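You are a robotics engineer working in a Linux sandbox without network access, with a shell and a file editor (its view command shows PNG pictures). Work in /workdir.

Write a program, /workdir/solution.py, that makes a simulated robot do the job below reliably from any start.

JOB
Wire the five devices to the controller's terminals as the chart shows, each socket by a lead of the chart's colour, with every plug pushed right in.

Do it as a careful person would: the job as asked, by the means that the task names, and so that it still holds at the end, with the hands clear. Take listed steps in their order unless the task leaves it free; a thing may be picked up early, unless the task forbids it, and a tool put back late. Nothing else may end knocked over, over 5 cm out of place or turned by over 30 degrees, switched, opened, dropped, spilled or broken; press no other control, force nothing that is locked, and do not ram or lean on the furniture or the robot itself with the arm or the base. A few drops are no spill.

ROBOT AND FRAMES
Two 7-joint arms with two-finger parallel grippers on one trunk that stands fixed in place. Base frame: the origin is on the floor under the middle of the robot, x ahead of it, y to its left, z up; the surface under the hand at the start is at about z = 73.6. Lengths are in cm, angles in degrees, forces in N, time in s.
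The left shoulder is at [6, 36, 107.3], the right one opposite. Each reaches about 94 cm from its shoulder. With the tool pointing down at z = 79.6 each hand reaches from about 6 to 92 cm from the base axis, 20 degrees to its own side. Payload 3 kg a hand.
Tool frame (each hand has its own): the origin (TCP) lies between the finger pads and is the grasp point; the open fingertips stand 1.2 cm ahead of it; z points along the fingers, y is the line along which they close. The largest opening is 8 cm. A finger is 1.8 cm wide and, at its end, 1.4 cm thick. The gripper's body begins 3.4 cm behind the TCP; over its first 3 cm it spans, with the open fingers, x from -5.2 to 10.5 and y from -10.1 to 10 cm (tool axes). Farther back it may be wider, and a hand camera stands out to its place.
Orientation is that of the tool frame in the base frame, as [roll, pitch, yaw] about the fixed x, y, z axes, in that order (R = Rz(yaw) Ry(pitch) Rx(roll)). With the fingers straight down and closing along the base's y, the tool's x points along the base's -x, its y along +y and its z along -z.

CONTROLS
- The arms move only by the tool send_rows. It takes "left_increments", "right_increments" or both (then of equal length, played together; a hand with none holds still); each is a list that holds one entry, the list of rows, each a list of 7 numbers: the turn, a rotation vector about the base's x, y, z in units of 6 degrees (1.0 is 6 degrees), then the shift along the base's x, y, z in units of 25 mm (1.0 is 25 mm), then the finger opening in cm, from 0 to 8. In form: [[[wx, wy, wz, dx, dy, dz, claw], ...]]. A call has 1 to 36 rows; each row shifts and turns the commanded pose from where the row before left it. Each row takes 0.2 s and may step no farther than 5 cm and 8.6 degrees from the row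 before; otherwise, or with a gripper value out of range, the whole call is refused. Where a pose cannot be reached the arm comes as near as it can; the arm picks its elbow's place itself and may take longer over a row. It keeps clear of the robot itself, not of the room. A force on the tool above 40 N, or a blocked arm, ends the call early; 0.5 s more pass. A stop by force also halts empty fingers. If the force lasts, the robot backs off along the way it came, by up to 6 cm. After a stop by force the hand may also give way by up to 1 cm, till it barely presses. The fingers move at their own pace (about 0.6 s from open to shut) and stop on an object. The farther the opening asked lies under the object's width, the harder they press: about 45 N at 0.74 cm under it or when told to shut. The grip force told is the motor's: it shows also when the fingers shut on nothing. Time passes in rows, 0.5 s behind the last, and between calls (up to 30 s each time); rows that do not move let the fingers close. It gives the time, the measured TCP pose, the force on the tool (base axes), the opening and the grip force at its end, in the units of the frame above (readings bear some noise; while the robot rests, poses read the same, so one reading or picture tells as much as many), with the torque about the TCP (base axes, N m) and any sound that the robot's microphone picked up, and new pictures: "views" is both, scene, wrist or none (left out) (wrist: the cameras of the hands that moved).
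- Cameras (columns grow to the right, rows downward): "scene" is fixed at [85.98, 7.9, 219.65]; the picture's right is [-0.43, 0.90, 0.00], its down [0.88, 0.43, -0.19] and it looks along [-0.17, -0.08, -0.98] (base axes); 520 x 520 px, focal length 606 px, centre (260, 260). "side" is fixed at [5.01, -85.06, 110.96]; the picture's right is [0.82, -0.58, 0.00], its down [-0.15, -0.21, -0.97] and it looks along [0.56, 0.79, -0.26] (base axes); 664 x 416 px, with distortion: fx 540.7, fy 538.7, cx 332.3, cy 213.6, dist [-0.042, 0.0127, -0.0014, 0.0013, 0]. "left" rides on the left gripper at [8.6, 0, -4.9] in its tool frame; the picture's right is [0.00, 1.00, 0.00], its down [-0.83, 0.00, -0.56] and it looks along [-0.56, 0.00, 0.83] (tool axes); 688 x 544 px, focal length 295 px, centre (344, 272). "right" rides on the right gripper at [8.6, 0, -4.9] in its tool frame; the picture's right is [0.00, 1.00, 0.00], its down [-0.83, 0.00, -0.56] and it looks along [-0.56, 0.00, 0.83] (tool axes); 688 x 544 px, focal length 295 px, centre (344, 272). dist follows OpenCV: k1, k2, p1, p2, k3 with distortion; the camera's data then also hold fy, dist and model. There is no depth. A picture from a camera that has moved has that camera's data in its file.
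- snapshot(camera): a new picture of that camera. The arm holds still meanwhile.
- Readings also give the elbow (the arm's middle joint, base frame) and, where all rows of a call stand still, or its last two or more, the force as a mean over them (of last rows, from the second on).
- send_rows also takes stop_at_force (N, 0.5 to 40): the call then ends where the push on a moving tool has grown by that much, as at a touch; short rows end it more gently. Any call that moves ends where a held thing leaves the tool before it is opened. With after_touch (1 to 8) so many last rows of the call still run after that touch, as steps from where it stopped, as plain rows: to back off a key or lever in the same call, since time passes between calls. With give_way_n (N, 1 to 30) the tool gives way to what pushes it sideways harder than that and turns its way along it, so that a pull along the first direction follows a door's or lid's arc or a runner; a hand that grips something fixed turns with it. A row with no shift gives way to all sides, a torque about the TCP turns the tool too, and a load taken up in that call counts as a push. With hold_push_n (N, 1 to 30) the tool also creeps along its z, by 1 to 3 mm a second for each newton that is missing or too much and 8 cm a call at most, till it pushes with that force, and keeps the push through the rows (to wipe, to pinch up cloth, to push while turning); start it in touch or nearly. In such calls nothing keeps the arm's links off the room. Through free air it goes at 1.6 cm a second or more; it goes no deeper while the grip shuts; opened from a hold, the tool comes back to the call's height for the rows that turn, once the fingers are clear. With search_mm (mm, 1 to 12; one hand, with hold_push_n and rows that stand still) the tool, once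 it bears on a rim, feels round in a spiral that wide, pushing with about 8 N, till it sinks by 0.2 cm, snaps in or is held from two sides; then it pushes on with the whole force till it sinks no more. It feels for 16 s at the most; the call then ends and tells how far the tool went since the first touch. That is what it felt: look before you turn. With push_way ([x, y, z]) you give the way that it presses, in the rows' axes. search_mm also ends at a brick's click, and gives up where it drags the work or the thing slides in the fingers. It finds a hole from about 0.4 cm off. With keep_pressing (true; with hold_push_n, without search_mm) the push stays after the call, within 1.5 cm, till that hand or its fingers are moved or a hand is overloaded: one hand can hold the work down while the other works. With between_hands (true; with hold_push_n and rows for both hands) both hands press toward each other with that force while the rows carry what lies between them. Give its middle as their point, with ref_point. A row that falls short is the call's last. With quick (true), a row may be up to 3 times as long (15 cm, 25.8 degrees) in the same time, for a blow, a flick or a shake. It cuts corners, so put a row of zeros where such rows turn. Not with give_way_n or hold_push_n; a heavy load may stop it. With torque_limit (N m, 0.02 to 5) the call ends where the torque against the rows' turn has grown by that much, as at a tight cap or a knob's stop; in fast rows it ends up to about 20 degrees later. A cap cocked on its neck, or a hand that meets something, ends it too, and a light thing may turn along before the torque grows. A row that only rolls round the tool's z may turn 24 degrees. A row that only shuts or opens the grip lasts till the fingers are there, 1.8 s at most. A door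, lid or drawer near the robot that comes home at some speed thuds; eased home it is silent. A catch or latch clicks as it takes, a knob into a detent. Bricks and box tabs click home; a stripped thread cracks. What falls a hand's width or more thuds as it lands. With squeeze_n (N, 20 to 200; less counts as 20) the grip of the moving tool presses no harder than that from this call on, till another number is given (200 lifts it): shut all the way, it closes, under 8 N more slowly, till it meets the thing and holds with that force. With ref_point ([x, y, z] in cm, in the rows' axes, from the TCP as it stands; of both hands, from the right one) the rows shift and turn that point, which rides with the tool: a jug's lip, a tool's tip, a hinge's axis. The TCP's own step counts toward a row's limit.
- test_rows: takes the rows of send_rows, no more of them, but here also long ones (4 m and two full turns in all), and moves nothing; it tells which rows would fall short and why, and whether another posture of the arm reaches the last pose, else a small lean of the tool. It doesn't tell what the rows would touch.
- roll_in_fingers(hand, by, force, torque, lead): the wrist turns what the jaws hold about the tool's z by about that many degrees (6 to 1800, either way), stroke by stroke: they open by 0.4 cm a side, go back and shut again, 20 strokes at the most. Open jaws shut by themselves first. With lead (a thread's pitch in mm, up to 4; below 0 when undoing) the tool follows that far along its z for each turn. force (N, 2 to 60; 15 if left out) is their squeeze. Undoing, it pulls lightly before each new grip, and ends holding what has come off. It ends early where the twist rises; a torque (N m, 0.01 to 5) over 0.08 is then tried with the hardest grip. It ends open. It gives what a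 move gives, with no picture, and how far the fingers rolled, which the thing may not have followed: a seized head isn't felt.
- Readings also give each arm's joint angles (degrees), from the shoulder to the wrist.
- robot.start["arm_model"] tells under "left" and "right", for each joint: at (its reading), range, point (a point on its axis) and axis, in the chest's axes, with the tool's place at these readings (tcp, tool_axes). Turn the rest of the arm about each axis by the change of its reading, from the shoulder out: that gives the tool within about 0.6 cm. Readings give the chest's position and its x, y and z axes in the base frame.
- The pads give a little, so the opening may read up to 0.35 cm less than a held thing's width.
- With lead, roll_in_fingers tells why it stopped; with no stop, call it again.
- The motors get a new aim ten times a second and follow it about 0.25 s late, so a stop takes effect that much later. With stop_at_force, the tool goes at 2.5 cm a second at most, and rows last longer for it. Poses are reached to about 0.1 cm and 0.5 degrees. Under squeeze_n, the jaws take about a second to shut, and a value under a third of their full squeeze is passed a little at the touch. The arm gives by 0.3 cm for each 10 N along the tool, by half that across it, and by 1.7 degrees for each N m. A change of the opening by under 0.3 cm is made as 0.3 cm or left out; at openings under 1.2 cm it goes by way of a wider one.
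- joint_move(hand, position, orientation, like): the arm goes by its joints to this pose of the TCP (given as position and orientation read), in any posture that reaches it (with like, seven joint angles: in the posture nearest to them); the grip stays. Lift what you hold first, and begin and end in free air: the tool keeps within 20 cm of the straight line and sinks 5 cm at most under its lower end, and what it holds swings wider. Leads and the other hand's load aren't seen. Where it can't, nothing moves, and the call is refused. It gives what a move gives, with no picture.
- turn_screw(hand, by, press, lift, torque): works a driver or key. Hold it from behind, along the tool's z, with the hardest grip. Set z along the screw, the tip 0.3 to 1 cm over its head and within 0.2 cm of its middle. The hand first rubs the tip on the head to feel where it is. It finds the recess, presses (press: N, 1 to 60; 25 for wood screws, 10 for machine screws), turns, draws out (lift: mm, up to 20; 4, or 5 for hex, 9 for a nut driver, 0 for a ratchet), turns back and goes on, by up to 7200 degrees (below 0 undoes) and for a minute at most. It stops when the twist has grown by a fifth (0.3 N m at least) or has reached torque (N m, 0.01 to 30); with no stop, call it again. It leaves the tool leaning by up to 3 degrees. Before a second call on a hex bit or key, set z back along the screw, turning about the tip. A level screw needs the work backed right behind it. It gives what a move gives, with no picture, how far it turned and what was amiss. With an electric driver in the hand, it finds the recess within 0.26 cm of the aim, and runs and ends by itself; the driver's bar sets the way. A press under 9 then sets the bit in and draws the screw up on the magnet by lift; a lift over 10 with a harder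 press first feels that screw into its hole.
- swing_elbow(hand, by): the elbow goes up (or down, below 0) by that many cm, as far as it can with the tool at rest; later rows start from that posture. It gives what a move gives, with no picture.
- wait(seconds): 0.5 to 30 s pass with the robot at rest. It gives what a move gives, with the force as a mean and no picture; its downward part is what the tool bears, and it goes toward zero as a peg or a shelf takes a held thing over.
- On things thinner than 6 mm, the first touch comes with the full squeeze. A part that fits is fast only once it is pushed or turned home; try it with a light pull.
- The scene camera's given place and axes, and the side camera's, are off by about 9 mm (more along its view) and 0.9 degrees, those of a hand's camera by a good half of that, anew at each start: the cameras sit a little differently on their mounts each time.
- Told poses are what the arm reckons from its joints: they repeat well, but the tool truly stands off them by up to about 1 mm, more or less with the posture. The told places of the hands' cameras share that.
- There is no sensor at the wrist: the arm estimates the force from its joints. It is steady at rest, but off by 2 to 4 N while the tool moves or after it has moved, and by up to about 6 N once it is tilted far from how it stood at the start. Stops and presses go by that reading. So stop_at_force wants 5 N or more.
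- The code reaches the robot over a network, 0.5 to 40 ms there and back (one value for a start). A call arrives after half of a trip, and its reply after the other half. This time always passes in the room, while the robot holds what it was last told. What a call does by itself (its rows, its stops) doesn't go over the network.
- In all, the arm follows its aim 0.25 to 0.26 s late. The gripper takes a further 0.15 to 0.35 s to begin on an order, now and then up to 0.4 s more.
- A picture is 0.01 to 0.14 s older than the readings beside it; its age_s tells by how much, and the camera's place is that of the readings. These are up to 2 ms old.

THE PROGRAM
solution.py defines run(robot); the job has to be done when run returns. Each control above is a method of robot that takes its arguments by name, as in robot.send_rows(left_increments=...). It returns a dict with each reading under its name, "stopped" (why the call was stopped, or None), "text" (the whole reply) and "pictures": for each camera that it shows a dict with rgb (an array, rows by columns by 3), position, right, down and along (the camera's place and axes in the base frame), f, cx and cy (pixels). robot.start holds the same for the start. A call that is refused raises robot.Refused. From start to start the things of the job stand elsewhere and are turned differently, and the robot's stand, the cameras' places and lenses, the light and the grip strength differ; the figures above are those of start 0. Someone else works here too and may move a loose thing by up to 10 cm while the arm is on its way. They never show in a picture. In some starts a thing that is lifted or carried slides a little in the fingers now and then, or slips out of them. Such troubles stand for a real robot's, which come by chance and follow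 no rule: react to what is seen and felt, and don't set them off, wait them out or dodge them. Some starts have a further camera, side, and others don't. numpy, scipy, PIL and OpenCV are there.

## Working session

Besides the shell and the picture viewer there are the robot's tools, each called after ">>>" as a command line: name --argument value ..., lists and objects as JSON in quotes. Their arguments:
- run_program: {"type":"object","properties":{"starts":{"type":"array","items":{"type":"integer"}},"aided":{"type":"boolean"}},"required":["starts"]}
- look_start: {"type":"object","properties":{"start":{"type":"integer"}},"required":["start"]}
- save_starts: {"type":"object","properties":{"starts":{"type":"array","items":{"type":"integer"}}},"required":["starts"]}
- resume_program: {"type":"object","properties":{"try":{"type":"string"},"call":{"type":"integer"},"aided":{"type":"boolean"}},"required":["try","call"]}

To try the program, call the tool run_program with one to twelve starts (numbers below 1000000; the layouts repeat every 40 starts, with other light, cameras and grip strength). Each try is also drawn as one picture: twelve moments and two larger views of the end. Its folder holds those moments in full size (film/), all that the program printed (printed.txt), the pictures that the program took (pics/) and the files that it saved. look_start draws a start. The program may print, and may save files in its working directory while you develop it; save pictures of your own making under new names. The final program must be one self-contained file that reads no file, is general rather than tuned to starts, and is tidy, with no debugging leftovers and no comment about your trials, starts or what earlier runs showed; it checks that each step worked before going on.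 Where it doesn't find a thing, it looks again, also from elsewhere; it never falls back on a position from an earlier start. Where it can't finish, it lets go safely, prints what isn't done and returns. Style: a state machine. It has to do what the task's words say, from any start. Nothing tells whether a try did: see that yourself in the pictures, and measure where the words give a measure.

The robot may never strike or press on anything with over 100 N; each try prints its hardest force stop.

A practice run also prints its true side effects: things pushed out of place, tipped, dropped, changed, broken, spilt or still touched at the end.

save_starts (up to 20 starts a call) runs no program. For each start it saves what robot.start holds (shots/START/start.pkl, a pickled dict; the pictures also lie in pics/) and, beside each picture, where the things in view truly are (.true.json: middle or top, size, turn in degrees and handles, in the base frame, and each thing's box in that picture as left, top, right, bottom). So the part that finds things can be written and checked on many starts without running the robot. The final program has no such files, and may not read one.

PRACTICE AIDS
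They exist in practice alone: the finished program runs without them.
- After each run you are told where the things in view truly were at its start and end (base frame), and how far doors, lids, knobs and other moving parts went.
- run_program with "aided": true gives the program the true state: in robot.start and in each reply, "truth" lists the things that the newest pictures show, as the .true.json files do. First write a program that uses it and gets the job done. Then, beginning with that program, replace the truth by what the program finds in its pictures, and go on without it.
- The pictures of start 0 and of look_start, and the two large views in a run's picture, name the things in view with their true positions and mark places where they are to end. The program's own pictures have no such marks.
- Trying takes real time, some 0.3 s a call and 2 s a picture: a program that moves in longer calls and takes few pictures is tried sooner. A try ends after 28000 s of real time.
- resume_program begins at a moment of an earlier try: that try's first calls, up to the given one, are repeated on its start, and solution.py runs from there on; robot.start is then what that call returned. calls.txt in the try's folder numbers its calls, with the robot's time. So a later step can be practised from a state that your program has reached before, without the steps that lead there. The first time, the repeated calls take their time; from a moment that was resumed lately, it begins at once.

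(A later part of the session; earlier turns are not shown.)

```bash
cd /workdir && sed -n 1,420p src/p5_job.py
```

```text
# ---------------------------------------------------------------- the job

class State(Enum):
    LOCATE = auto()
    SURVEY = auto()
    READ_CHART = auto()
    CHOOSE = auto()
    CLEAR = auto()
    FIND_LEAD = auto()
    FIND_END = auto()
    TUG = auto()
    GRASP = auto()
    CARRY = auto()
    ALIGN = auto()
    INSERT = auto()
    PRESS = auto()
    PUSH_FROM_BEHIND = auto()
    RELEASE = auto()
    SET_DOWN = auto()
    UNPLUG = auto()
    INSPECT = auto()
    FINISH = auto()
    DONE = auto()


def wiring_order(terminals):
    return [socket for device in range(10)
            for socket in ((DEVICE_ROW, device), (TERMINAL_ROW, terminals[device]))]


class Job:
    """The state machine: each state is a method that gives the next state."""

    def __init__(self, robot):
        self.bench = Bench()
        self.rig = Rig(robot, self.bench)
        self.order, self.mates, self.seats = [], {}, {}
        self.seated, self.tries = set(), Counter()
        self.clutter, self.tried = np.zeros((0, 3)), []
        self.socket = self.grip = self.hold = self.scene = None
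        self.pushes = self.inspections = 0
        self.first_views = iter(((-18, 17, 20, -15, 15), (-19, 19, 22, -25, 12), (-22, 16, 26, 0, 12),
                                 (-16, 22, 19, -35, 15), (-12, 17, 22, -5, 15), (-20, 17, 20, -20, 15)))

    def step(self, state):
        return getattr(self, state.name.lower())()

    @property
    def hand(self):
        return self.grip.hand

    @property
    def seat(self):
        return self.seats[self.socket]

    @property
    def anchor(self):
        """The other end of the lead in work, if that is plugged in."""
        mate = self.mates[self.socket]
        return self.seats[mate] if mate in self.seated else None

    @property
    def leaning(self):
        """Whether the hand has to lean back from a plug above the socket."""
        return self.socket[0] == DEVICE_ROW and (TERMINAL_ROW, self.socket[1]) in self.seated

    def holds_plug(self):
        return abs(self.rig.width(self.hand) - 2 * PLUG_RADIUS * self.bench.scale + 0.1) < 0.2

    def view_with_both(self, x, y, z, yaw, tilt):
        """Brings the hands to mirrored poses; gives their (hand, camera) views."""
        poses = {hand: Pose([x, SIDE[hand] * y, z], SIDE[hand] * yaw, tilt) for hand in HANDS}
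        self.rig.move_both({hand: [self.rig.within_reach(hand, pose)]
                            for hand, pose in poses.items()}, settle=2)
        return [(hand, self.rig.picture(hand)) for hand in HANDS]

    def park(self, hand):
        pose = Pose([-10.0, 52.0 * SIDE[hand], 26.0])
        if not self.rig.is_at(hand, pose):
            self.rig.move(hand, *route(self.rig, hand, pose))

    def go(self, hand, pose):
        self.park(OTHER[hand])
        return self.rig.move(hand, *route(self.rig, hand, pose), settle=2)

    def look(self, hand):
        scene = Scene(self.rig.sight(hand), [self.seats[socket] for socket in self.seated])
        unseen = scene.camera.read(scene.open_view, self.clutter) < 0.5
        self.clutter = np.vstack([self.clutter[unseen], thinned(scene.points, 0.3)])
        return scene

    def locate(self):
        """Looks at the bench from one place after another, till both hands' cameras show the unit."""
        self.rig.opening = dict.fromkeys(HANDS, WIDE_OPEN)
        self.rig.move_both({hand: [Pose([-18.0, 17.0 * SIDE[hand], 32.0], 0.0, 10.0)] for hand in HANDS})
        found = any(self.bench.locate(self.view_with_both(*pose)) for pose in self.first_views)
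        return State.SURVEY if found else State.FINISH

    def survey(self):
        """Measures the sockets' places and the cameras' mounts from close by."""
        rig, bench = self.rig, self.bench
        views = [(hand, told) for hand, told, _, _ in bench.sightings]
        views += self.view_with_both(-7, 14.5, 14, 10, 20)
        views += self.view_with_both(-12, 24, 14, -40, 15)
        rig.opening = dict.fromkeys(HANDS, PICK_OPENING)
        on_tool = {hand: [] for hand in HANDS}
        for pose in ((-9, 22, 13, -90, 0), (-3, 20, 22, 0, -21)):
            for hand, told in self.view_with_both(*pose):
                place, axes = rig.reading(hand)
                on_tool[hand].append(told.placed((told.position - place) @ axes, axes.T @ told.axes))
                views.append((hand, told))
        if not bench.fit(views) or len(bench.sightings) < len(views) - 2:
            return State.LOCATE
        for hand, told in views[-2:]:
            bench.sight_fingers(hand, on_tool[hand], rig.width(hand))
            bench.measure_grey(hand, told)
        bench.adjust()
        bench.outline_unit()
        for hand in HANDS:
            self.look(hand)
        return State.READ_CHART

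    def read_chart(self):
        rig, bench = self.rig, self.bench
        rig.opening = dict.fromkeys(HANDS, WIDE_OPEN)
        for x, y, z, tilt in ((6, 14, 40, 20), (2, 15, 44, 16), (6, 17, 37, 24)):
            poses = {hand: Pose([x, SIDE[hand] * y, z], 0.0, tilt) for hand in HANDS}
            rig.move_both({hand: [rig.within_reach(hand, poses[hand])] for hand in HANDS}, settle=2)
            sights = [rig.sight(hand) for hand in HANDS]
            place = find_chart(sights)
            terminals = read_chart(sights, place, bench)
            if terminals:
                break
        else:
            return State.FINISH
        bench.solids.append(chart_stand(place))
        self.order = wiring_order(terminals)
        for device, terminal in enumerate(terminals):
            ends = (DEVICE_ROW, device), (TERMINAL_ROW, terminal)
            for socket, mate in (ends, ends[::-1]):
                middle = bench.socket(*socket) - PLUG_MIDDLE * bench.scale * INWARD
                self.seats[socket] = Plug(TERMINAL_COLOURS[terminal], bench.scale, middle, 0.0)
                self.mates[socket] = mate
        return State.CHOOSE

    def choose(self):
        for socket in self.order:
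            ready = socket[0] == DEVICE_ROW or self.mates[socket] in self.seated
            if ready and socket not in self.seated and self.tries[socket] < TRIES_PER_SOCKET:
                if socket != self.socket:
                    self.socket, self.tried = socket, []
                self.tries[socket] += 1
                return State.FIND_END if self.anchor else State.CLEAR
        return State.INSPECT

    def holds(self):
        """The cost of holding a plug for the socket by each (hand, lean).

        A leaning hand reaches farther; one that can't reach the socket passes the lead on.
        """
        costs = {}
        for hand, lean in itertools.product(HANDS, [15] if self.leaning else [0, 10, 15]):
            spare = self.rig.spare_reach(hand, grip_pose(self.seat.middle, 0.0, lean))
            costs[hand, lean] = (0.08 * lean + 0.1 * max(0.0, 10.0 - spare)
                                 + 0.5 * max(0.0, 3.0 - spare) + 100.0 * (spare < 0.5))
        least = min(costs.values())
        return {hold: RELAY_COST if cost > least + 50.0 else math.tanh(cost - least) * 1.4
                for hold, cost in costs.items()}

    def hands(self):
        """The hands that reach the socket."""
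        return {hand for (hand, _), cost in self.holds().items() if cost < RELAY_COST}

    def look_down(self, y):
        hand = "left" if y > -6.0 else "right"
        self.go(hand, self.rig.within_reach(hand, viewpoint(-11.0, y)))
        return self.look(hand)

    def loose_leads(self, scene, colour):
        loops = [[self.seats[end].point(PLUG_END) for end in (socket, self.mates[socket])]
                 for socket in self.seated if self.seats[socket].colour == colour]
        return scene.loose_leads(colour, loops)

    def take_best(self, grips, scene):
        """Settles on the cheapest grip that is in reach; gives the state that carries it out."""
        def cost(grip):
            return grip.cost + 2.0 * sum(length(grip.pose.place - place) < 0.9 for place in self.tried)

        for grip in sorted(grips, key=cost)[:25]:
            self.park(OTHER[grip.hand])
            path = route(self.rig, grip.hand, grip.pose.shifted(HOVER * UP))
            if self.rig.can_reach(grip.hand, *path, grip.pose, *grip.onward()):
                self.grip, self.scene = grip, scene
                self.tried.append(grip.pose.place)
                return State.GRASP if grip.plug else State.TUG
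        return None

    def clear(self):
        """Draws loose leads away from where the free end of the next lead will land."""
        self.scene = scene = self.look_down(self.seat.middle[1] - 7.0)
        if self.tries[self.socket] > 4:
            return State.FIND_LEAD
        coming = [self.seats[socket] for socket in self.order
                  if socket[0] == DEVICE_ROW and socket not in self.seated]
        grips = [grip for colour in COLOURS if colour != self.seat.colour
                 for lead in self.loose_leads(scene, colour)
                 if landing_depth([self.seat], lead.points).max() > 0.0
                 for grip in tugs(self.rig, scene, lead, self.clutter, HANDS, coming)]
        return self.take_best(grips, scene) or State.FIND_LEAD

    def scenes(self):
        """The view of the socket's surroundings, and then new ones of the rest of the bench."""
        yield self.scene
        for hand in HANDS if self.seat.middle[1] > 0 else HANDS[::-1]:
            for pose in (viewpoint(-9.0, 24.0 * SIDE[hand]), Pose([6.0, 32.0 * SIDE[hand], 30.0])):
                self.go(hand, self.rig.within_reach(hand, pose))
                yield self.look(hand)

    def find_lead(self):
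        """Looks for a lead of the socket's colour; one that shows only in part is the last choice."""
        unclear = []
        for scene in self.scenes():
            leads = self.loose_leads(scene, self.seat.colour)
            unclear += [(scene, lead) for lead in leads if not lead.partner]
            state = self.take_any(scene, [lead for lead in leads if lead.partner])
            if state:
                return state
        for scene, lead in sorted(unclear, key=lambda each: (not each[1].plug, -len(each[1].points))):
            state = self.take_any(scene, [lead])
            if state:
                return state
        self.tries[self.socket] += 4
        return State.CHOOSE

    def take_any(self, scene, leads):
        """Takes the plug of one of the leads, or tugs it free; a lead in the way goes first."""
        rig, grips = self.rig, []
        for lead in leads:
            ways = list(plug_grips(rig, scene, lead.plug, self.holds())) if lead.plug else []
            if self.tried or min((grip.cost for grip in ways), default=9.0) > 2.5:
                ways += tugs(rig, scene, lead, self.clutter, self.hands(), [])
            remote = 0.4 * length(lead.points.mean(axis=0) + 13.0 * INWARD)
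            grips += [replace(grip, cost=grip.cost + remote) for grip in ways]
        return self.take_best(grips, scene)

    def find_end(self):
        """Looks for the free end of the lead that is plugged in by its other end."""
        for beside in (-7.0, -16.0):
            scene = self.look_down(self.anchor.middle[1] + beside)
            plug, _ = scene.pair_off(self.seat.colour, [self.anchor])[self.anchor]
            grips = plug_grips(self.rig, scene, plug, self.holds()) if plug else []
            state = self.take_best(grips, scene)
            if state and len(self.tried) < 4:
                return state
        self.socket = self.mates[self.socket]
        return State.UNPLUG

    def close_on(self, grip):
        rig = self.rig
        self.grip, rig.opening[grip.hand] = grip, grip.opening
        rig.move(grip.hand, grip.pose.shifted(2.2 * UP), speed=CARRYING, settle=1)
        rig.move(grip.hand, grip.pose, speed=SLOW, stop_at_force=TOUCH_FORCE)
        if length(rig.pose(grip.hand).place - grip.pose.place) < 0.4:
            rig.grip(grip.hand, 0.0)

    def let_go(self):
        rig, hand = self.rig, self.hand
        rig.grip(hand, max(PICK_OPENING, rig.opening[hand]))
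        pose = rig.pose(hand)
        rig.move(hand, pose.shifted(-HOVER * pose.axes[:, 2]), speed=8.0)
        return State.CHOOSE

    def hover(self):
        """A close look from above the chosen grip."""
        self.rig.opening[self.hand] = self.grip.opening
        self.go(self.hand, self.grip.pose.shifted(HOVER * UP))
        return Scene(self.rig.sight(self.hand), [self.seats[socket] for socket in self.seated])

    def like_chosen(self, grips):
        """The cheapest of the grips that differ little from the chosen one."""
        return min((grip for grip in grips if grip.hand == self.hand
                    and abs(grip.pose.yaw - self.grip.pose.yaw) < 45.0
                    and abs(grip.pose.tilt - self.grip.pose.tilt) < 20.0),
                   key=lambda grip: grip.cost, default=None)

    def tug(self):
        rig, pose = self.rig, self.grip.pose
        spot = pose.place + (pose.place[2] - CABLE_RADIUS) / -pose.axes[2, 2] * pose.axes[:, 2]
        scene = self.hover()
        grip = self.like_chosen(
            replace(each, cost=each.cost + 0.3 * length(near - spot))
            for near in thinned(scene.cables[length(scene.cables - spot) < 2.5], 0.5)
            for each in cable_grip(rig, scene, self.grip.colour, near))
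        if not grip:
            return State.CHOOSE
        self.close_on(replace(grip, pull=self.grip.pull))
        if 0.1 < rig.width(self.hand) < 0.5:
            rig.move(self.hand, *self.grip.onward(), speed=6.0)
        return self.let_go()

    def grasp(self):
        rig, scene = self.rig, self.hover()
        sights = [self.scene.sight, scene.sight]
        plug, _ = fit_plug(sights, self.grip.plug, PROPPED_SPREAD)
        if plug.middle[2] < PLUG_RADIUS + 0.18:
            plug, _ = fit_plug(sights[1:], self.grip.plug, LYING_SPREAD)
        grip = self.like_chosen(plug_grips(rig, scene, plug, self.holds()))
        if not grip or min(sight.agreement(plug)[0] for sight in sights) < 0.75:
            return State.CHOOSE
        self.close_on(grip)
        return self.take_hold(plug)

    def take_hold(self, plug):
        if not self.holds_plug():
            return self.let_go()
        self.hold = Hold(self.rig.pose(self.hand), plug)
        self.hold.offset[1] = self.hold.skew = 0.0
        self.pushes = 0
        return State.CARRY

    def short_of_home(self, distance):
        """The pose that has the held plug so far from being right in."""
        return self.hold.pose_for(self.seat).shifted(-distance * INWARD)

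    def stand_off(self):
        return self.short_of_home(PIN_LENGTH + STAND_OFF[self.socket[0]])

    def shortfall(self):
        return (self.short_of_home(0.0).place - self.rig.pose(self.hand).place) @ INWARD

    def carry(self):
        rig, hand = self.rig, self.hand
        goal = rig.within_reach(hand, self.stand_off())
        path = (looping_path if self.anchor else laying_path)(rig, hand, goal)
        arrived = (rig.move(hand, *path[:-1], speed=CARRYING) and hand in self.hands()
                   and rig.move(hand, goal, speed=6.0, settle=2))
        if not self.holds_plug():
            return self.let_go()
        return State.ALIGN if arrived else State.SET_DOWN

    def see_hold(self):
        """Measures how the plug sits in the fingers; tells whether it sits well enough."""
        sight, pose = self.rig.sight(self.hand), self.rig.pose(self.hand)
        if self.socket[0] == TERMINAL_ROW:
            sight.ignore_ring(self.socket)
        guess, pivot = self.hold.plug_at(pose), PLUG_MIDDLE - self.hold.offset[0]
        plug, misfit = fit_plug([sight], guess, HELD_SPREAD, pivot)
        slipped, slipped_misfit = fit_plug([sight], guess, SLIPPED_SPREAD, pivot)
        if slipped_misfit < 0.6 * misfit:
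            plug = slipped
        self.hold = Hold(pose, plug)
        least_lean, most_behind = (9.0, -0.15) if self.leaning else (-10.0, 0.6)
        return (sight.agreement(plug)[0] > 0.75 and least_lean < self.hold.lean < 27.0
                and self.hold.offset[0] < most_behind)

    def align(self):
        if not self.holds_plug():
            return self.let_go()
        if self.pushes >= 3 or not self.see_hold():
            return State.SET_DOWN
        for distance in (0.8, 0.25):
            self.rig.move(self.hand, self.short_of_home(PIN_LENGTH + distance), speed=SLOW, settle=1)
        return State.INSERT

    def back_off(self):
        for distance, speed in ((0.0, SLOW), (2.0, 6.0), (0.0, 6.0)):
            self.rig.move(self.hand, self.stand_off().shifted(-distance * INWARD), speed=speed, settle=1)
        return State.ALIGN

    def push(self, most, gap):
        """Pushes with so much force at the most, giving way sideways, till the plug snaps home,
        stalls or has only this gap left. Tells whether the socket guided it all the way.
        """
        rig, hand = self.rig, self.hand
        line, stalls, guided = rig.pose(hand).place[1:], 0, True
        while guided and "snap" not in rig.sounds and stalls < 3 and self.shortfall() > gap + 0.05:
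            before, force = self.shortfall(), rig.force(hand)
            step = 0.6 * (force - np.clip(force, -2.5, 2.5)) / STIFFNESS
            step[0] = min((most + force[0]) / STIFFNESS[0], before - gap + 0.05)
            rig.nudge(hand, step)
            stalls += before - self.shortfall() < 0.04
            guided = length(rig.pose(hand).place[1:] - line) < 0.35
        rig.move(hand, rig.pose(hand))
        return guided

    def insert(self):
        """Brings the pin into the socket, feeling for the hole if it meets the rim."""
        rig, hand = self.rig, self.hand
        self.pushes += 1
        rig.sounds.discard("snap")
        rig.move(hand, self.short_of_home(ENTERED), speed=1.0, stop_at_force=TOUCH_FORCE)
        if self.shortfall() > ENTERED + 0.4:
            rig.stay(hand, 2, hold_push_n=12.0, search_mm=4, push_way=self.bench.axes[:, 0].tolist())
            if not rig.reply["stopped"] and "snap" not in rig.sounds:
                return self.back_off()
        if self.push(ENTERING_FORCE, ENTERED) and self.shortfall() < ENTERED + 0.3:
            return State.PRESS
        return State.RELEASE if "snap" in rig.sounds else self.back_off()

    def press(self):
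        """Pushes the plug home by the grip that the hand has, if there is room for that."""
        if not self.leaning:
            self.push(PUSH_FORCE, -0.05)
        return State.RELEASE if "snap" in self.rig.sounds else State.PUSH_FROM_BEHIND

    def push_from_behind(self):
        """Shuts the fingers loosely round the plug's neck and pushes on the barrel's rear."""
        rig, hand = self.rig, self.hand
        plug = replace(self.seat, middle=self.seat.middle - max(ENTERED, self.shortfall()) * INWARD)
        pose = grip_pose(plug.point(NECK_GRIP), 0.0, np.clip(self.hold.lean, 0.0, 10.0))
        rig.grip(hand, PICK_OPENING)
        rig.move(hand, pose.shifted([0.0, -self.hold.offset[1], 0.0]), speed=SLOW, settle=1)
        rig.grip(hand, NECK_OPENING)
        self.hold = Hold(rig.pose(hand), plug)
        self.push(PUSH_FORCE, -0.9)
        return State.RELEASE if "snap" in rig.sounds else State.UNPLUG

    def gap_seen(self, sight, socket):
```

```bash
cd /workdir && sed -n '421,900p' src/p5_job.py
```

```text
        """How far the socket's plug is seen to stand out; infinite if none shows in line with it."""
        if socket[0] == TERMINAL_ROW:
            sight.ignore_ring(socket)
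        seat = self.seats[socket]
        plug, _ = fit_plug([sight], seat, SEATED_SPREAD)
        return (seat.middle - plug.middle) @ INWARD if sight.shows(plug) else np.inf

    def release(self):
        self.seated.add(self.socket)
        return self.let_go()

    def set_down(self):
        """Lays the held plug on the bench, to be taken anew."""
        rig, hand = self.rig, self.hand
        if self.anchor:
            goal = Pose(TAIL_PLACE + (0.0, self.anchor.middle[1], 2.4), TAIL_YAW)
        else:
            goal = Pose([-12.0, self.seat.middle[1] - 9.0, 2.4], -55.0)
        rig.move(hand, rig.pose(hand).at_height(14.0), goal.at_height(14.0), goal.at_height(4.5),
                 speed=CARRYING)
        rig.move(hand, goal, speed=SLOW, stop_at_force=TOUCH_FORCE)
        return self.let_go()

    def unplug(self):
        """Draws the plug out of the socket, to lay its lead and plug it in anew."""
        rig, holds = self.rig, self.holds()
        if rig.opening[self.hand] < PICK_OPENING:
            self.let_go()
        hand, lean = min(holds, key=holds.get)
        pose = grip_pose(self.seat.point(2.8 if self.leaning else 2.0), 0.0, lean + 5.0 * self.leaning)
        rig.opening[hand] = PICK_OPENING
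        self.go(hand, pose.shifted(-HOVER * pose.axes[:, 2]))
        self.close_on(Grip(0.0, hand, pose, PICK_OPENING, self.seat.colour, self.seat))
        self.seated.discard(self.socket)
        state = self.take_hold(self.seat)
        if state is State.CARRY:
            rig.move(hand, self.stand_off().shifted(-2.0 * INWARD), speed=1.5)
            rig.sounds.discard("pop")
        return state

    def inspect(self):
        self.rig.opening = dict.fromkeys(HANDS, WIDE_OPEN)
        for hand in HANDS:
            for x, y in ((-4.0, 12.0), (-6.0, 4.0), (-12.0, 8.0)):
                self.go(hand, self.rig.within_reach(hand, viewpoint(x, y * SIDE[hand], 0.0, 25.0)))
                sight = self.rig.sight(hand)
        return State.FINISH

    def finish(self):
        for hand in HANDS:
            self.park(hand)
        print("Not plugged in:", [socket for socket in self.order if socket not in self.seated])
        return State.DONE


def run(robot):
    job, state = Job(robot), State.LOCATE
    while state is not State.DONE:
        state = job.step(state)
```

```bash
cd /workdir && cat src/p3_leads.py
```

```text
# ---------------------------------------------------------------- plugs and cables

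@dataclass(eq=False)
class Plug:
    """A plug, placed by the middle of its barrel; its pin points along yaw and pitch."""
    colour: int
    scale: float
    middle: np.ndarray
    yaw: float
    pitch: float = 0.0

    def point(self, behind):
        """The point on the axis that lies so many nominal cm behind the barrel's front."""
        along = self.scale * (PLUG_MIDDLE - np.asarray(behind))
        return self.middle + np.multiply.outer(along, heading(self.yaw, self.pitch))

    def moved(self, change, pivot):
        """The plug shifted ahead, left and up, and turned about a point so far behind its front."""
        yaw, pitch = self.yaw + change[3], self.pitch + change[4]
        arm = facing(yaw, pitch) @ (change[:3] + self.scale * (pivot - PLUG_MIDDLE) * INWARD)
        return replace(self, middle=self.point(pivot) + arm, yaw=yaw, pitch=pitch)

    def footprint(self):
        """Points all round the plug, pin and neck included."""
        behind = np.arange(-PIN_LENGTH, PLUG_END, 0.2)
        radii = self.scale * np.interp(behind, *np.vstack([[-0.01, 0.2], BARREL, NECK[1]]).T)
        return np.vstack([self.point(behind) + np.outer(radii, heading(self.yaw + side))
                          for side in (90, -90)])

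    def hulls(self, camera):
        """The outlines of barrel and neck in a picture."""
        angles = np.arange(16) * math.pi / 8
        circle = np.column_stack([np.cos(angles), np.sin(angles)])
        circle = self.scale * circle @ facing(self.yaw, self.pitch)[:, 1:].T
        for part in (BARREL, NECK):
            rings = self.point(part[:, 0])[:, None] + part[:, 1, None, None] * circle
            pixels = camera.project(rings).reshape(-1, 2)
            yield pixels[cv2.convexHull(pixels.astype(np.float32), returnPoints=False)[:, 0]]

    def outside(self, camera, pixels):
        """How many pixels each of `pixels` lies outside the plug's outline."""
        distances = []
        for hull in self.hulls(camera):
            edges = np.roll(hull, -1, axis=0) - hull
            normals = edges[:, ::-1] * (1, -1) / np.maximum(length(edges), 1e-9)[:, None]
            distances.append((pixels @ normals.T - np.sum(normals * hull, axis=1)).max(axis=1))
        return np.min(distances, axis=0)


@dataclass(eq=False)
class Lead:
    """What shows of a loose lead; `plug` is the end to take first, where `course` begins."""
    colour: int
    points: np.ndarray
    plug: Plug = None
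    partner: Plug = None
    course: np.ndarray = None


def footprints(plugs):
    return np.reshape([plug.footprint() for plug in plugs if plug], (-1, 3))


def curl(course):
    """How far a cable turns to the left about its middle."""
    turns = wrap(np.diff(bearing(np.diff(course, axis=0))))
    return turns[len(turns) // 4:-len(turns) // 4].sum()


class Sight:
    """A hand camera's picture, sorted into the leads' colours."""

    def __init__(self, bench, hand, told, fingertips):
        self.bench, self.camera = bench, bench.camera(hand, told)
        self.cover = colour_cover(told.rgb, bench.grey[hand])
        self.coloured = self.cover.max(axis=0)
        self.finger_row = int(self.camera.project(fingertips)[1]) - 3
        bright = told.rgb[..., :2].min(axis=2) > np.clip(1.8 * bench.grey[hand].mean(), 170, 225)
        self.glare = cv2.blur(bright.astype(np.float32), (41, 41))
        self.pixels = np.stack(np.indices(self.coloured.shape)[::-1], axis=-1)

    def ignore_ring(self, socket):
        ring = self.bench.socket(*socket) + [1.1 * heading(90, angle) for angle in range(0, 360, 15)]
        cv2.fillConvexPoly(self.coloured, self.camera.project(ring).round().astype(np.int32), 2.0)

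    def around(self, plug):
        """The pixels on and about a plug that no other colour hides, and their cover."""
        corners = np.vstack(list(plug.hulls(self.camera)))
        margin = 0.35 * self.camera.focal / max(self.camera.depth(plug.middle), 5.0) + 1
        left, top = np.maximum(corners.min(axis=0) - margin, 0).astype(int)
        right, bottom = np.maximum(corners.max(axis=0) + margin + 1, 0).astype(int)
        pixels = self.pixels[top:bottom, left:right].reshape(-1, 2)
        own = self.cover[plug.colour, top:bottom, left:right].ravel()
        hidden = self.coloured[top:bottom, left:right].ravel() > own + 0.2
        front, end = self.camera.project(plug.point([0.0, PLUG_END]))
        keep = ~hidden & ((pixels - end) @ (front - end) > 0)
        keep &= plug.outside(self.camera, pixels) < margin
        return pixels[keep], own[keep]

    def agreement(self, plug):
        """The shares of the plug's outline that its colour fills, and that it spills over."""
        pixels, own = self.around(plug)
        outside = plug.outside(self.camera, pixels)
        inner, outer = own[outside < -0.7], own[outside > 1.2]
        barrel = next(plug.hulls(self.camera)).astype(np.float32)
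        area = max(len(inner), 0.55 * cv2.contourArea(barrel), 1.0)
        return inner.sum() / area, outer.sum() / max(len(outer), 1)

    def shows(self, plug):
        filled, spilt = self.agreement(plug)
        return filled > 0.85 and spilt < 0.45


def fit_plug(sights, guess, spread, pivot=PLUG_MIDDLE):
    """The plug within `spread` of the guess that fits the pictures best, and its misfit."""
    plug, change = guess, np.zeros(6)
    for softness in (2.0, 0.6) if spread[3] else (3.0, 1.5, 0.7, 0.7):
        patches = [(sight.camera, *sight.around(plug)) for sight in sights]

        def errors(values):
            moved, growth = guess.moved(values * spread, pivot), values[5] * spread[5]
            return np.concatenate([values] + [
                expit((growth - moved.outside(camera, pixels)) / softness) - own
                for camera, pixels, own in patches])

        fit = least_squares(errors, change, ftol=1e-3, max_nfev=15)
        change = fit.x
        plug = guess.moved(change * spread, pivot)
    return plug, fit.cost


class Scene:
    """What a sight shows of the leads that lie on the bench."""

    def __init__(self, sight, seated):
        self.sight, self.camera, self.bench = sight, sight.camera, sight.bench
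        self.ground = self.camera.at_height(sight.pixels, 0.4)
        near = length(self.ground - self.camera.position) < 2.0 * self.camera.position[2]
        open_view = ((inside_edge(self.ground) > 0) & near).astype(np.uint8)
        open_view[sight.finger_row:] = 0
        hulls = [self.camera.project(solid.corners) for solid in self.bench.solids]
        for hull in hulls + [hull for plug in seated for hull in plug.hulls(self.camera)]:
            cv2.fillConvexPoly(open_view, cv2.convexHull(hull.round().astype(np.int32)), 0)
        self.open_view = open_view.astype(np.float32)
        self.plugs = [plug for colour in COLOURS for plug in self.find_plugs(colour)]
        self.cables, self.cable_colours = self.cable_points()
        self.points = np.vstack([self.cables, footprints(self.plugs)])

    def rough_plugs(self, colour):
        """Places and yaws at which the colour has about a plug's shape, the likeliest first."""
        cover = self.sight.cover[colour]
        solid = cv2.morphologyEx(cover, cv2.MORPH_CLOSE, np.ones((2, 2))) * self.open_view > 0.5
        radius = cv2.distanceTransform(solid.astype(np.uint8), cv2.DIST_L2, 5)
        thick = radius * self.camera.depth(self.ground) / self.camera.focal > 0.42
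        spots = self.camera.at_height(self.sight.pixels[thick], PLUG_RADIUS * self.bench.scale)
        spots = thinned(spots, 0.2)[:1500]
        along = np.linspace(-1.2, 1.2, 5)
        template = ((0.4, along, (-0.35, 0.0, 0.35)), (0.15, (-2.7, -2.3, -1.9), [0.0]),
                    (-0.15, (2.2, 2.6), (-0.2, 0.2)), (-0.2, along, (-1.0, 1.0)),
                    (-0.1, (-2.7, -2.3), (-0.7, 0.7)))
        yaws = np.arange(-180.0, 180.0, 7.5)
        scores = 0.0
        for weight, ahead, left in template:
            offsets = [self.bench.scale * lattice(ahead, left, [0.0]) @ facing(y).T for y in yaws]
            scores += weight * self.camera.read(cover, spots[:, None, None] + offsets).mean(axis=2)
        best = scores.max(axis=1)
        return [(spots[k], yaws[scores[k].argmax()]) for k in np.argsort(-best) if best[k] > 0.3]

    def find_plugs(self, colour):
        plugs, tried = [], []
        for spot, yaw in self.rough_plugs(colour):
            if any(length(other.point([0.6, 1.6, 2.6]) - spot).min() < 0.85 for other in tried):
                continue
            guesses = [Plug(colour, self.bench.scale, spot, yaw + flip) for flip in (0.0, 180.0)]
            plug = max((fit_plug([self.sight], guess, LYING_SPREAD)[0] for guess in guesses),
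                       key=lambda each: np.subtract(*self.sight.agreement(each)))
            tried += [guesses[0], plug]
            if self.sight.shows(plug) and all(length(p.middle - plug.middle) > 0.8 for p in plugs):
                plugs.append(plug)
        return plugs

    def cable_points(self):
        """Bench points under all that is coloured and isn't one of the plugs, and their colours."""
        plugs = np.zeros(self.open_view.shape, np.uint8)
        for hull in (hull for plug in self.plugs for hull in plug.hulls(self.camera)):
            cv2.fillConvexPoly(plugs, hull.round().astype(np.int32), 1)
        cables = self.sight.coloured * self.open_view * (1 - cv2.dilate(plugs, np.ones((5, 5))))
        cables = ndimage.binary_opening(cables > 0.5, np.ones((2, 2)))
        points = thinned(self.camera.at_height(self.sight.pixels[cables], CABLE_RADIUS), 0.1)
        return points, np.argmax([self.camera.read(each, points) for each in self.sight.cover], axis=0)

    def cable_at(self, colour, spot):
        """The middle and bearing of a single cable near the spot, or None."""
        own = self.cables[self.cable_colours == colour]
        for _ in range(2):
            near = own[length(own - spot) < 1.0]
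            if len(near) < 15:
                return None
            spot = near.mean(axis=0)
        (narrow, wide), axes = np.linalg.eigh(np.cov(near[:, :2].T))
        return (spot, bearing(axes[:, 1])) if narrow < 0.2 ** 2 and wide > 0.48 ** 2 else None

    def hidden_share(self, plug, behind):
        """How much of the plug's top is covered by other colours, at these places along it."""
        others = np.delete(self.sight.cover, plug.colour, axis=0).max(axis=0)
        return self.camera.read(others, plug.point(behind)).mean()

    def cable_start(self, plug):
        """Where the plug's cable seems to begin, on the bench, and its bearing there."""
        pixels = self.camera.project(plug.point([PLUG_END - 1.0, PLUG_END]))
        before, start = self.camera.at_height(pixels, CABLE_RADIUS)
        return start, bearing(start - before)

    def trace(self, plug, ends):
        """Follows a plug's cable by a beam search.

        Gives (cost, course) of the best way to each of the plugs in `ends` that was reached,
        and under None that of the best way of a cable's length that ends anywhere. Plugs
        that lie side by side are taken to be joined, at a high cost, even if that can't be seen.
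        """
        step, unseen = 0.5, 0.2
        turns = np.array([-34.0, -18.0, -7.0, 0.0, 7.0, 18.0, 34.0])
        bare = 1 - np.maximum(self.sight.cover[plug.colour], 0.7 * self.sight.coloured)
        bare[self.camera.rgb[..., :2].min(axis=2) > 235] *= 0.4
        tolls = cv2.GaussianBlur(bare, (0, 0), 0.8) - unseen
        overhanging = (inside_edge(self.ground) < 0) & (tolls < 0) & (cv2.blur(bare, (15, 15)) > 0.4)
        tolls *= np.maximum(self.open_view, overhanging)
        start, way = self.cable_start(plug)
        courses, ways, costs = start[None, None], np.array([way]), np.zeros(1)
        goals = [(end, *self.cable_start(end)) for end in ends if end is not plug]
        full = round(CABLE_LENGTH / step)
        found = {}
        for end, place, other in goals:
            if length(place - start) < 12.0 and abs(wrap(other - way)) < 60.0:
                bend = (start + place + 0.47 * CABLE_LENGTH * (heading(way) + heading(other))) / 2
                found[end] = 12.0, np.vstack([np.linspace(start, bend, full // 2, endpoint=False),
                                              np.linspace(bend, place, full // 2)])
        for count in range(1, round(1.3 * full)):
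            parents = np.repeat(np.arange(len(ways)), len(turns))
            ways = np.add.outer(ways, turns).ravel()
            angles = np.radians(ways)
            heads = courses[parents, -1] + step * np.column_stack(
                [np.cos(angles), np.sin(angles), 0 * angles])
            costs = np.add.outer(costs, (turns / 45) ** 2).ravel()
            costs += unseen + self.camera.read(tolls, heads)
            order = np.argsort(costs)
            cells = (np.round(heads[:, :2] / 0.25) @ (1e3, 1e6) + np.round(wrap(ways) / 15))[order]
            keep = order[np.sort(np.unique(cells, return_index=True)[1])[:700]]
            courses = np.concatenate([courses[parents[keep]], heads[keep, None]], axis=1)
            heads, ways, costs = heads[keep], ways[keep], costs[keep]
            if count == full:
                found[None] = costs[0], courses[0]
            for end, place, way in goals if count > 0.6 * full else []:
                arrived = np.flatnonzero((length(heads - place) < 0.5) & (abs(wrap(ways - way)) > 120))
                if len(arrived):
                    cost = costs[arrived[0]] + 0.5 * max(0, abs(count - full) - 0.12 * full)
                    if cost < found.get(end, (np.inf,))[0]:
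                        found[end] = cost, courses[arrived[0]]
        return found

    def pair_off(self, colour, anchors):
        """Pairs off the ends of one colour: its lying plugs and the seated `anchors`.

        Gives for each end its partner, or None, and the course of its cable.
        """
        lying = [plug for plug in self.plugs if plug.colour == colour]
        traces = {end: self.trace(end, lying if end in anchors else lying + anchors)
                  for end in anchors + lying}

        def link(one, other):
            there = traces[one].get(other, (np.inf, None))
            back = traces.get(other, {}).get(one, (np.inf, None))
            return there if there[0] <= back[0] else (back[0], back[1][::-1])

        def pairings(ends):
            if not ends:
                yield 0.0, {}
                return
            for other in [None] + ends[1:]:
                cost = link(ends[0], other)[0] if other else min(link(ends[0], None)[0], 8.0) + 2.0
                for more, pairs in pairings([end for end in ends[1:] if end is not other]):
                    yield cost + more, {**pairs, ends[0]: other, other: ends[0]}

        pairs = min(pairings(list(traces)), key=lambda each: each[0])[1]
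        return {end: (pairs[end], link(end, pairs[end])[1]) for end in traces}

    def loose_leads(self, colour, loops):
        """The loose leads of a colour; `loops` holds the cable ends of those plugged in."""
        rest = np.vstack([self.cables[self.cable_colours == colour],
                          footprints(plug for plug in self.plugs if plug.colour == colour)])
        leads = []
        for plug, (partner, course) in self.pair_off(colour, []).items():
            if curl(course) > 90.0 and (partner or self.clear_of(loops, course).mean() > 0.1):
                outline = np.vstack([course, footprints([plug, partner])])
                leads.append(Lead(colour, rest[distance_to(outline, rest) < 0.7], plug, partner, course))
        for lead in leads:
            rest = rest[distance_to(lead.points, rest) > 1.5]
        rest = thinned(rest[self.clear_of(loops, rest)], 0.3)
        if len(rest) > 1:
            groups = fclusterdata(rest, 2.5, "distance")
            leads += [Lead(colour, rest[groups == group])
                      for group, count in Counter(groups).items() if count > 25]
        return leads

    def clear_of(self, loops, points):
        """Whether no cable that hangs between these pairs of ends could show at the points."""
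        rays = np.array([self.camera.at_height(self.camera.project(points), z) for z in (0, 3, 6, 9)])
        spans = length(rays[:, :, None, None] - np.reshape(loops, (-1, 2, 3))).sum(axis=3)
        return (spans > CABLE_LENGTH - 0.5).all(axis=(0, 2))
```

```bash
cd /workdir && cat src/p2_bench.py
```

```text
# ---------------------------------------------------------------- the bench

def ring_template(row, size):
    """A socket's ring, light on dark, at `size` pixels to the nominal cm."""
    half = round(1.1 * size)
    radius = np.hypot(*np.mgrid[-half:half + 1, -half:half + 1])

    def disc(edge):
        return np.clip(edge * size - radius + 0.5, 0, 1)

    ring = disc(RING_RADII[1]) - disc(RING_RADII[0])
    if row == TERMINAL_ROW:
        ring += 0.7 * disc(HOLE_RADIUS)
    return cv2.GaussianBlur(ring.astype(np.float32), (0, 0), 0.07 * size)


def ring_images(rgb):
    """One grey picture for each row of sockets, in which that row's rings are light."""
    darkest = np.log(rgb.min(axis=2).astype(np.float32) + 25)
    return darkest, -darkest


def upright_grid(centre, yaw, half_width, half_height, size):
    across = np.arange(-round(half_width * size), round(half_width * size) + 1) / size
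    upward = np.arange(-round(half_height * size), round(half_height * size) + 1) / size
    return centre + across[None, :, None] * heading(yaw + 90) + upward[:, None, None] * UP


def match_rings(camera, image, template, grid):
    """How ring-like the picture is at the grid's inner points, and those points."""
    scores = cv2.matchTemplate(camera.read(image, grid), template, cv2.TM_CCOEFF_NORMED)
    half = len(template) // 2
    return scores, grid[half:-half, half:-half]


def peak_offset(before, peak, after):
    return 0.5 * (before - after) / min(before - 2 * peak + after, -1e-9)


def search_sockets(camera):
    """The best rough place of both socket rows in a picture, as (score, x, y, z, yaw)."""
    size = 20 / PITCH
    images = ring_images(camera.rgb)
    templates = [ring_template(row, size) for row in (DEVICE_ROW, TERMINAL_ROW)]
    best = (-1.0, 0.0, 0.0, 0.0, 0.0)
    for yaw in np.arange(-21.0, 21.1, 3.5):
        for distance in 12.0 * 1.05 ** np.arange(34):
            middle = np.append((camera.position + distance * heading(yaw))[:2], BENCH_HEIGHT)
            total = 0.0
            for row in (TERMINAL_ROW, DEVICE_ROW):
                centre = middle + ROW_DEPTH[row] * heading(yaw) + ROW_HEIGHT[row] * UP
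                grid = upright_grid(centre, yaw, 50.0, 4.0, size)
                scores, points = match_rings(camera, images[row], templates[row], grid)
                total = total + cv2.dilate(np.clip(scores, 0.35, 0.8), np.ones((5, 7)))
            span = total.shape[1] - 180
            comb = sum(total[:, 20 * k:20 * k + span] for k in range(10)) / 20
            comb = cv2.blur(comb, (5, 3))
            i, j = np.unravel_index(comb.argmax(), comb.shape)
            place = points[i, j + 90] - ROW_HEIGHT[DEVICE_ROW] * UP
            best = max(best, (float(comb[i, j]), *place, yaw))
    return best


class Bench:
    """Where the sockets are and how the hand cameras sit on their mounts."""

    def __init__(self):
        self.values = np.concatenate([[BENCH_AHEAD, 0.0, BENCH_HEIGHT, 0.0, 1.0], np.zeros(12)])
        self.sightings, self.finger_sightings = [], []
        self.solids, self.grey = [], {}

    @property
    def origin(self):
        return self.values[:3]

    @property
    def axes(self):
        return turn("z", self.values[3])

    @property
    def scale(self):
        return self.values[4]

    def socket(self, row, index):
        return self.scale * np.array([ROW_DEPTH[row], (4.5 - index) * PITCH, ROW_HEIGHT[row]])

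    def from_base(self, place, axes):
        return (place - self.origin) @ self.axes, self.axes.T @ axes

    def to_base(self, place, axes):
        return self.origin + self.axes @ place, self.axes @ axes

    def mount(self, hand):
        return self.values[5:11] if hand == "left" else self.values[11:]

    def camera(self, hand, told):
        """A hand camera, as told in the base frame, at its true place in the bench frame."""
        true = told.corrected(self.mount(hand))
        return true.placed(*self.from_base(true.position, true.axes))

    def find_ring(self, camera, images, row, index, reach):
        """The point of the socket's face at which its ring is seen, or None."""
        expected = self.socket(row, index)
        if not camera.sees(expected, 14):
            return None
        size = 20.0
        half = 1.1 * self.scale + reach
        scores, points = match_rings(camera, images[row], ring_template(row, size * self.scale),
                                     upright_grid(expected, 0.0, half, half, size))
        i, j = np.unravel_index(scores.argmax(), scores.shape)
        if scores[i, j] < 0.7 or i in (0, len(scores) - 1) or j in (0, len(scores) - 1):
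            return None
        return points[i, j] + np.array([0.0, peak_offset(*scores[i, j - 1:j + 2]),
                                        peak_offset(*scores[i - 1:i + 2, j])]) / size

    def sight(self, views, reach):
        self.sightings = []
        for hand, told in views:
            camera, images = self.camera(hand, told), ring_images(told.rgb)
            found = {(row, index): self.find_ring(camera, images, row, index, reach)
                     for row in (DEVICE_ROW, TERMINAL_ROW) for index in range(10)}
            sockets = [socket for socket, point in found.items() if point is not None]
            if len(sockets) >= 3:
                pixels = camera.project(np.array([found[socket] for socket in sockets]))
                self.sightings.append((hand, told, sockets, pixels))

    def misses(self):
        """How far, in pixels, each ring was seen from where it is reckoned to be."""
        return np.concatenate([
            self.camera(hand, told).project(np.array([self.socket(*s) for s in sockets])) - pixels
            for hand, told, sockets, pixels in self.sightings])

    def adjust(self):
        """Fits the bench's place and scale and both camera mounts to the rings seen."""
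        usual = np.concatenate([[BENCH_HEIGHT, 0.0, 1.0], np.zeros(12)])
        spread = np.array([1.0, 30.0, 0.03] + ([0.5] * 3 + [0.35] * 3) * 2)

        def errors(values):
            self.values = values
            fingers = [told.corrected(self.mount(hand)).project(FINGER_CORNER) - pixel
                       for hand, told, pixel in self.finger_sightings]
            return np.concatenate([self.misses().ravel() / 0.6, (values[2:] - usual) / spread,
                                   *fingers * 8])

        self.values = least_squares(errors, self.values, loss="soft_l1", x_scale="jac").x

    def count_from_the_left(self):
        """Shifts the rows by whole sockets until the terminals' colours are in their order."""
        circle = np.array([[0.0, math.cos(a), math.sin(a)] for a in np.arange(12) * math.pi / 6])
        seen = []
        for hand, told, sockets, _ in self.sightings:
            camera = self.camera(hand, told)
            for index in (index for row, index in sockets if row == TERMINAL_ROW):
                ring, face = (np.log(camera.read(camera.rgb, self.socket(TERMINAL_ROW, index)
                                                 + radius * circle) + 10.0) for radius in (0.8, 1.4))
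                seen.append((index, nearest_colour(np.median(ring, 0) - np.median(face, 0))))
        shift = max(range(-6, 7), key=lambda by: sum(
            0 <= index + by < 10 and TERMINAL_COLOURS[index + by] == colour
            for index, colour in seen) - 0.1 * abs(by))
        self.values[:3] += shift * PITCH * self.scale * self.axes[:, 1]

    def fit(self, views):
        """Refines the bench on (hand, camera) views; tells whether they bear it out."""
        for reach in (1.4, 1.0, 0.5):
            self.sight(views, reach)
            if not self.sightings:
                return False
            self.adjust()
            if reach > 1.0:
                self.count_from_the_left()
        sockets = {socket for _, _, seen, _ in self.sightings for socket in seen}
        return len(sockets) >= min(16, 8 * len(views)) and self.is_consistent()

    def is_consistent(self):
        return np.percentile(length(self.misses()), 90) < 1.0

    def locate(self, views):
        """Finds the unit in each view by itself; tells whether all show it at the same place."""
        found = []
        for hand, told in views:
            alone = Bench()
            alone.values[:4] = search_sockets(told)[1:]
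            if alone.fit([(hand, told)]):
                found.append(alone)
        if found:
            self.values = max(found, key=lambda each: len(each.misses())).values
            self.sightings = [each.sightings[0] for each in found]
            self.adjust()
        return len(found) == len(views) and self.is_consistent()

    def sight_fingers(self, hand, views, opening):
        """Notes where the fingertips show in views whose cameras are told in the tool's frame."""
        camera = views[0].corrected(self.mount(hand))
        slopes = np.abs([np.gradient(ndimage.gaussian_filter(np.log(view.rgb.mean(axis=2) + 20), 1))
                         for view in views])
        down, across = np.sqrt(slopes).mean(axis=0).astype(np.float32)
        shifts = lattice(*[np.arange(-8.0, 8.1, 0.25)] * 2)[:, None]
        half = opening / 2
        ends = lattice([0.0], np.outer([-1, 1], half + np.linspace(0.2, 1.2, 6)).ravel(), [0.0])
        faces = lattice([0.0], [-half, half], np.linspace(-0.6, -0.15, 6))
        scores = sum(sample(slope, camera.project(FINGER_CORNER + points) + shifts).mean(axis=1)
                     for slope, points in ((down, ends), (across, faces)))
        pixel = camera.project(FINGER_CORNER) + shifts[scores.argmax(), 0]
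        self.finger_sightings.append((hand, views[0], pixel))

    def measure_grey(self, hand, told):
        camera = self.camera(hand, told)
        points = lattice(np.arange(BENCH_FRONT + 1, -2), np.arange(-BENCH_SIDE, BENCH_SIDE), [0.0])
        self.grey[hand] = np.median(camera.read(camera.rgb, points[camera.sees(points)]), axis=0)

    def outline_unit(self):
        self.solids = [Solid(self.scale * lattice(depth, (-half, half), (0.0, top)))
                       for depth, half, top in UNIT_BOXES]

    def gap(self, points):
        """About how far the points are from the unit and the chart."""
        return np.min([solid.gap(points) for solid in self.solids], axis=0)


def inside_edge(points):
    """How far the points lie inside the bench's edges."""
    x, y = points[..., 0], points[..., 1]
    return np.min([x - BENCH_FRONT, BENCH_BACK - x, BENCH_SIDE - np.abs(y)], axis=0)


# ---------------------------------------------------------------- the chart

def on_chart(place, spots):
    """Bench points for (left, up) spots on a chart that stands at (x, y, yaw, scale)."""
    x, y, yaw, scale = place
    return np.array([x, y, 0.0]) + scale * spots @ facing(yaw, -CHART_LEAN)[:, 1:].T


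def find_chart(sights):
    """The place of the chart, from its ten coloured bars."""
    bars = lattice(CHART_COLUMNS, (18.7, 21.4, 24.1))
    around = np.vstack([lattice(CHART_COLUMNS, (17.6, 25.2)),
                        lattice(np.add.outer(CHART_COLUMNS, (-1.6, 1.6)).ravel(), (19.0, 23.7))])
    images = [(sight.camera, cv2.GaussianBlur(sight.coloured, (0, 0), 2.0)) for sight in sights]

    def match(place, shifts=np.zeros((1, 1, 3))):
        return np.mean([camera.read(image, on_chart(place, bars) + shifts).mean(axis=1)
                        - camera.read(image, on_chart(place, around) + shifts).mean(axis=1)
                        for camera, image in images], axis=0)

    shifts = lattice(np.arange(10.0, 38.0, 0.8), np.arange(-20.0, 20.0, 0.7), [0.0])[:, None]
    tries = [(match((0.0, 0.0, yaw, scale), shifts), yaw, scale)
             for yaw in range(-24, 25, 4) for scale in np.arange(0.78, 1.1, 0.035)]
    scores, yaw, scale = max(tries, key=lambda each: each[0].max())
    simplex = np.vstack([np.zeros(4), np.diag([0.5, 0.5, 2.0, -0.02])])

    def refined(foot, yaw, scale):
        guess = np.array([*foot[:2], yaw, scale])
        return minimize(lambda place: -match(place)[0], guess, method="Nelder-Mead",
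                        options={"initial_simplex": guess + simplex, "xatol": 0.01}).x

    *foot, yaw, scale = refined(shifts[scores.argmax(), 0], yaw, scale)
    device = scale * (CHART_COLUMNS[0] - CHART_COLUMNS[2]) * heading(yaw + 90)[:2]
    return max((refined(foot + count * device, yaw, scale) for count in range(-2, 3)), key=match)


def chart_stand(place):
    board = on_chart(place, lattice((-CHART_HALF_WIDTH, CHART_HALF_WIDTH), (0.0, CHART_LENGTH)))
    return Solid(np.vstack([board, board * (1, 1, 0) + 6.0 * heading(place[2])]))


def best_picture(sights, points):
    """The picture at the points, from the nearest of the sights that show the most of them."""
    camera = max((sight.camera for sight in sights), key=lambda each: (
        each.sees(points).mean(), -length(points - each.position).mean()))
    return camera.read(camera.rgb, points)


def read_chart(sights, place, bench):
    """The terminal of each device socket, or None if the chart can't be made out.

    The chart's numbers are compared with those printed on the controller's top, and the
    colour of each bar has to agree with the ring of the terminal so found.
    """
    spots = 0.09 * lattice(range(-23, 24), range(-19, 20)).reshape(47, 39, 2)
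    label = bench.scale * (LABEL_OFFSET + LABEL_SIZE * spots[4:-4, 4:-4] @ np.eye(3)[[1, 0]])
    labels = [best_picture(sights, bench.socket(TERMINAL_ROW, k) + label) for k in range(10)]
    likeness, colours = [], []
    for column in CHART_COLUMNS:
        number = best_picture(sights, on_chart(place, spots + (column, CHART_NUMBERS)))
        likeness.append([cv2.matchTemplate(number, each, cv2.TM_CCOEFF_NORMED).max()
                         for each in labels])
        bar_and_paper = lattice((column, column + 1.7), (18.8, 19.3, 23.5, 24.0)).reshape(2, 4, 2)
        bar, paper = np.log(best_picture(sights, on_chart(place, bar_and_paper)) + 10.0).mean(axis=1)
        colours.append(nearest_colour(bar - paper))
    scores = np.array(likeness) * np.equal.outer(colours, TERMINAL_COLOURS)
    sockets, terminals = linear_sum_assignment(scores, maximize=True)
    return terminals.tolist() if scores[sockets, terminals].min() > 0.6 else None
```

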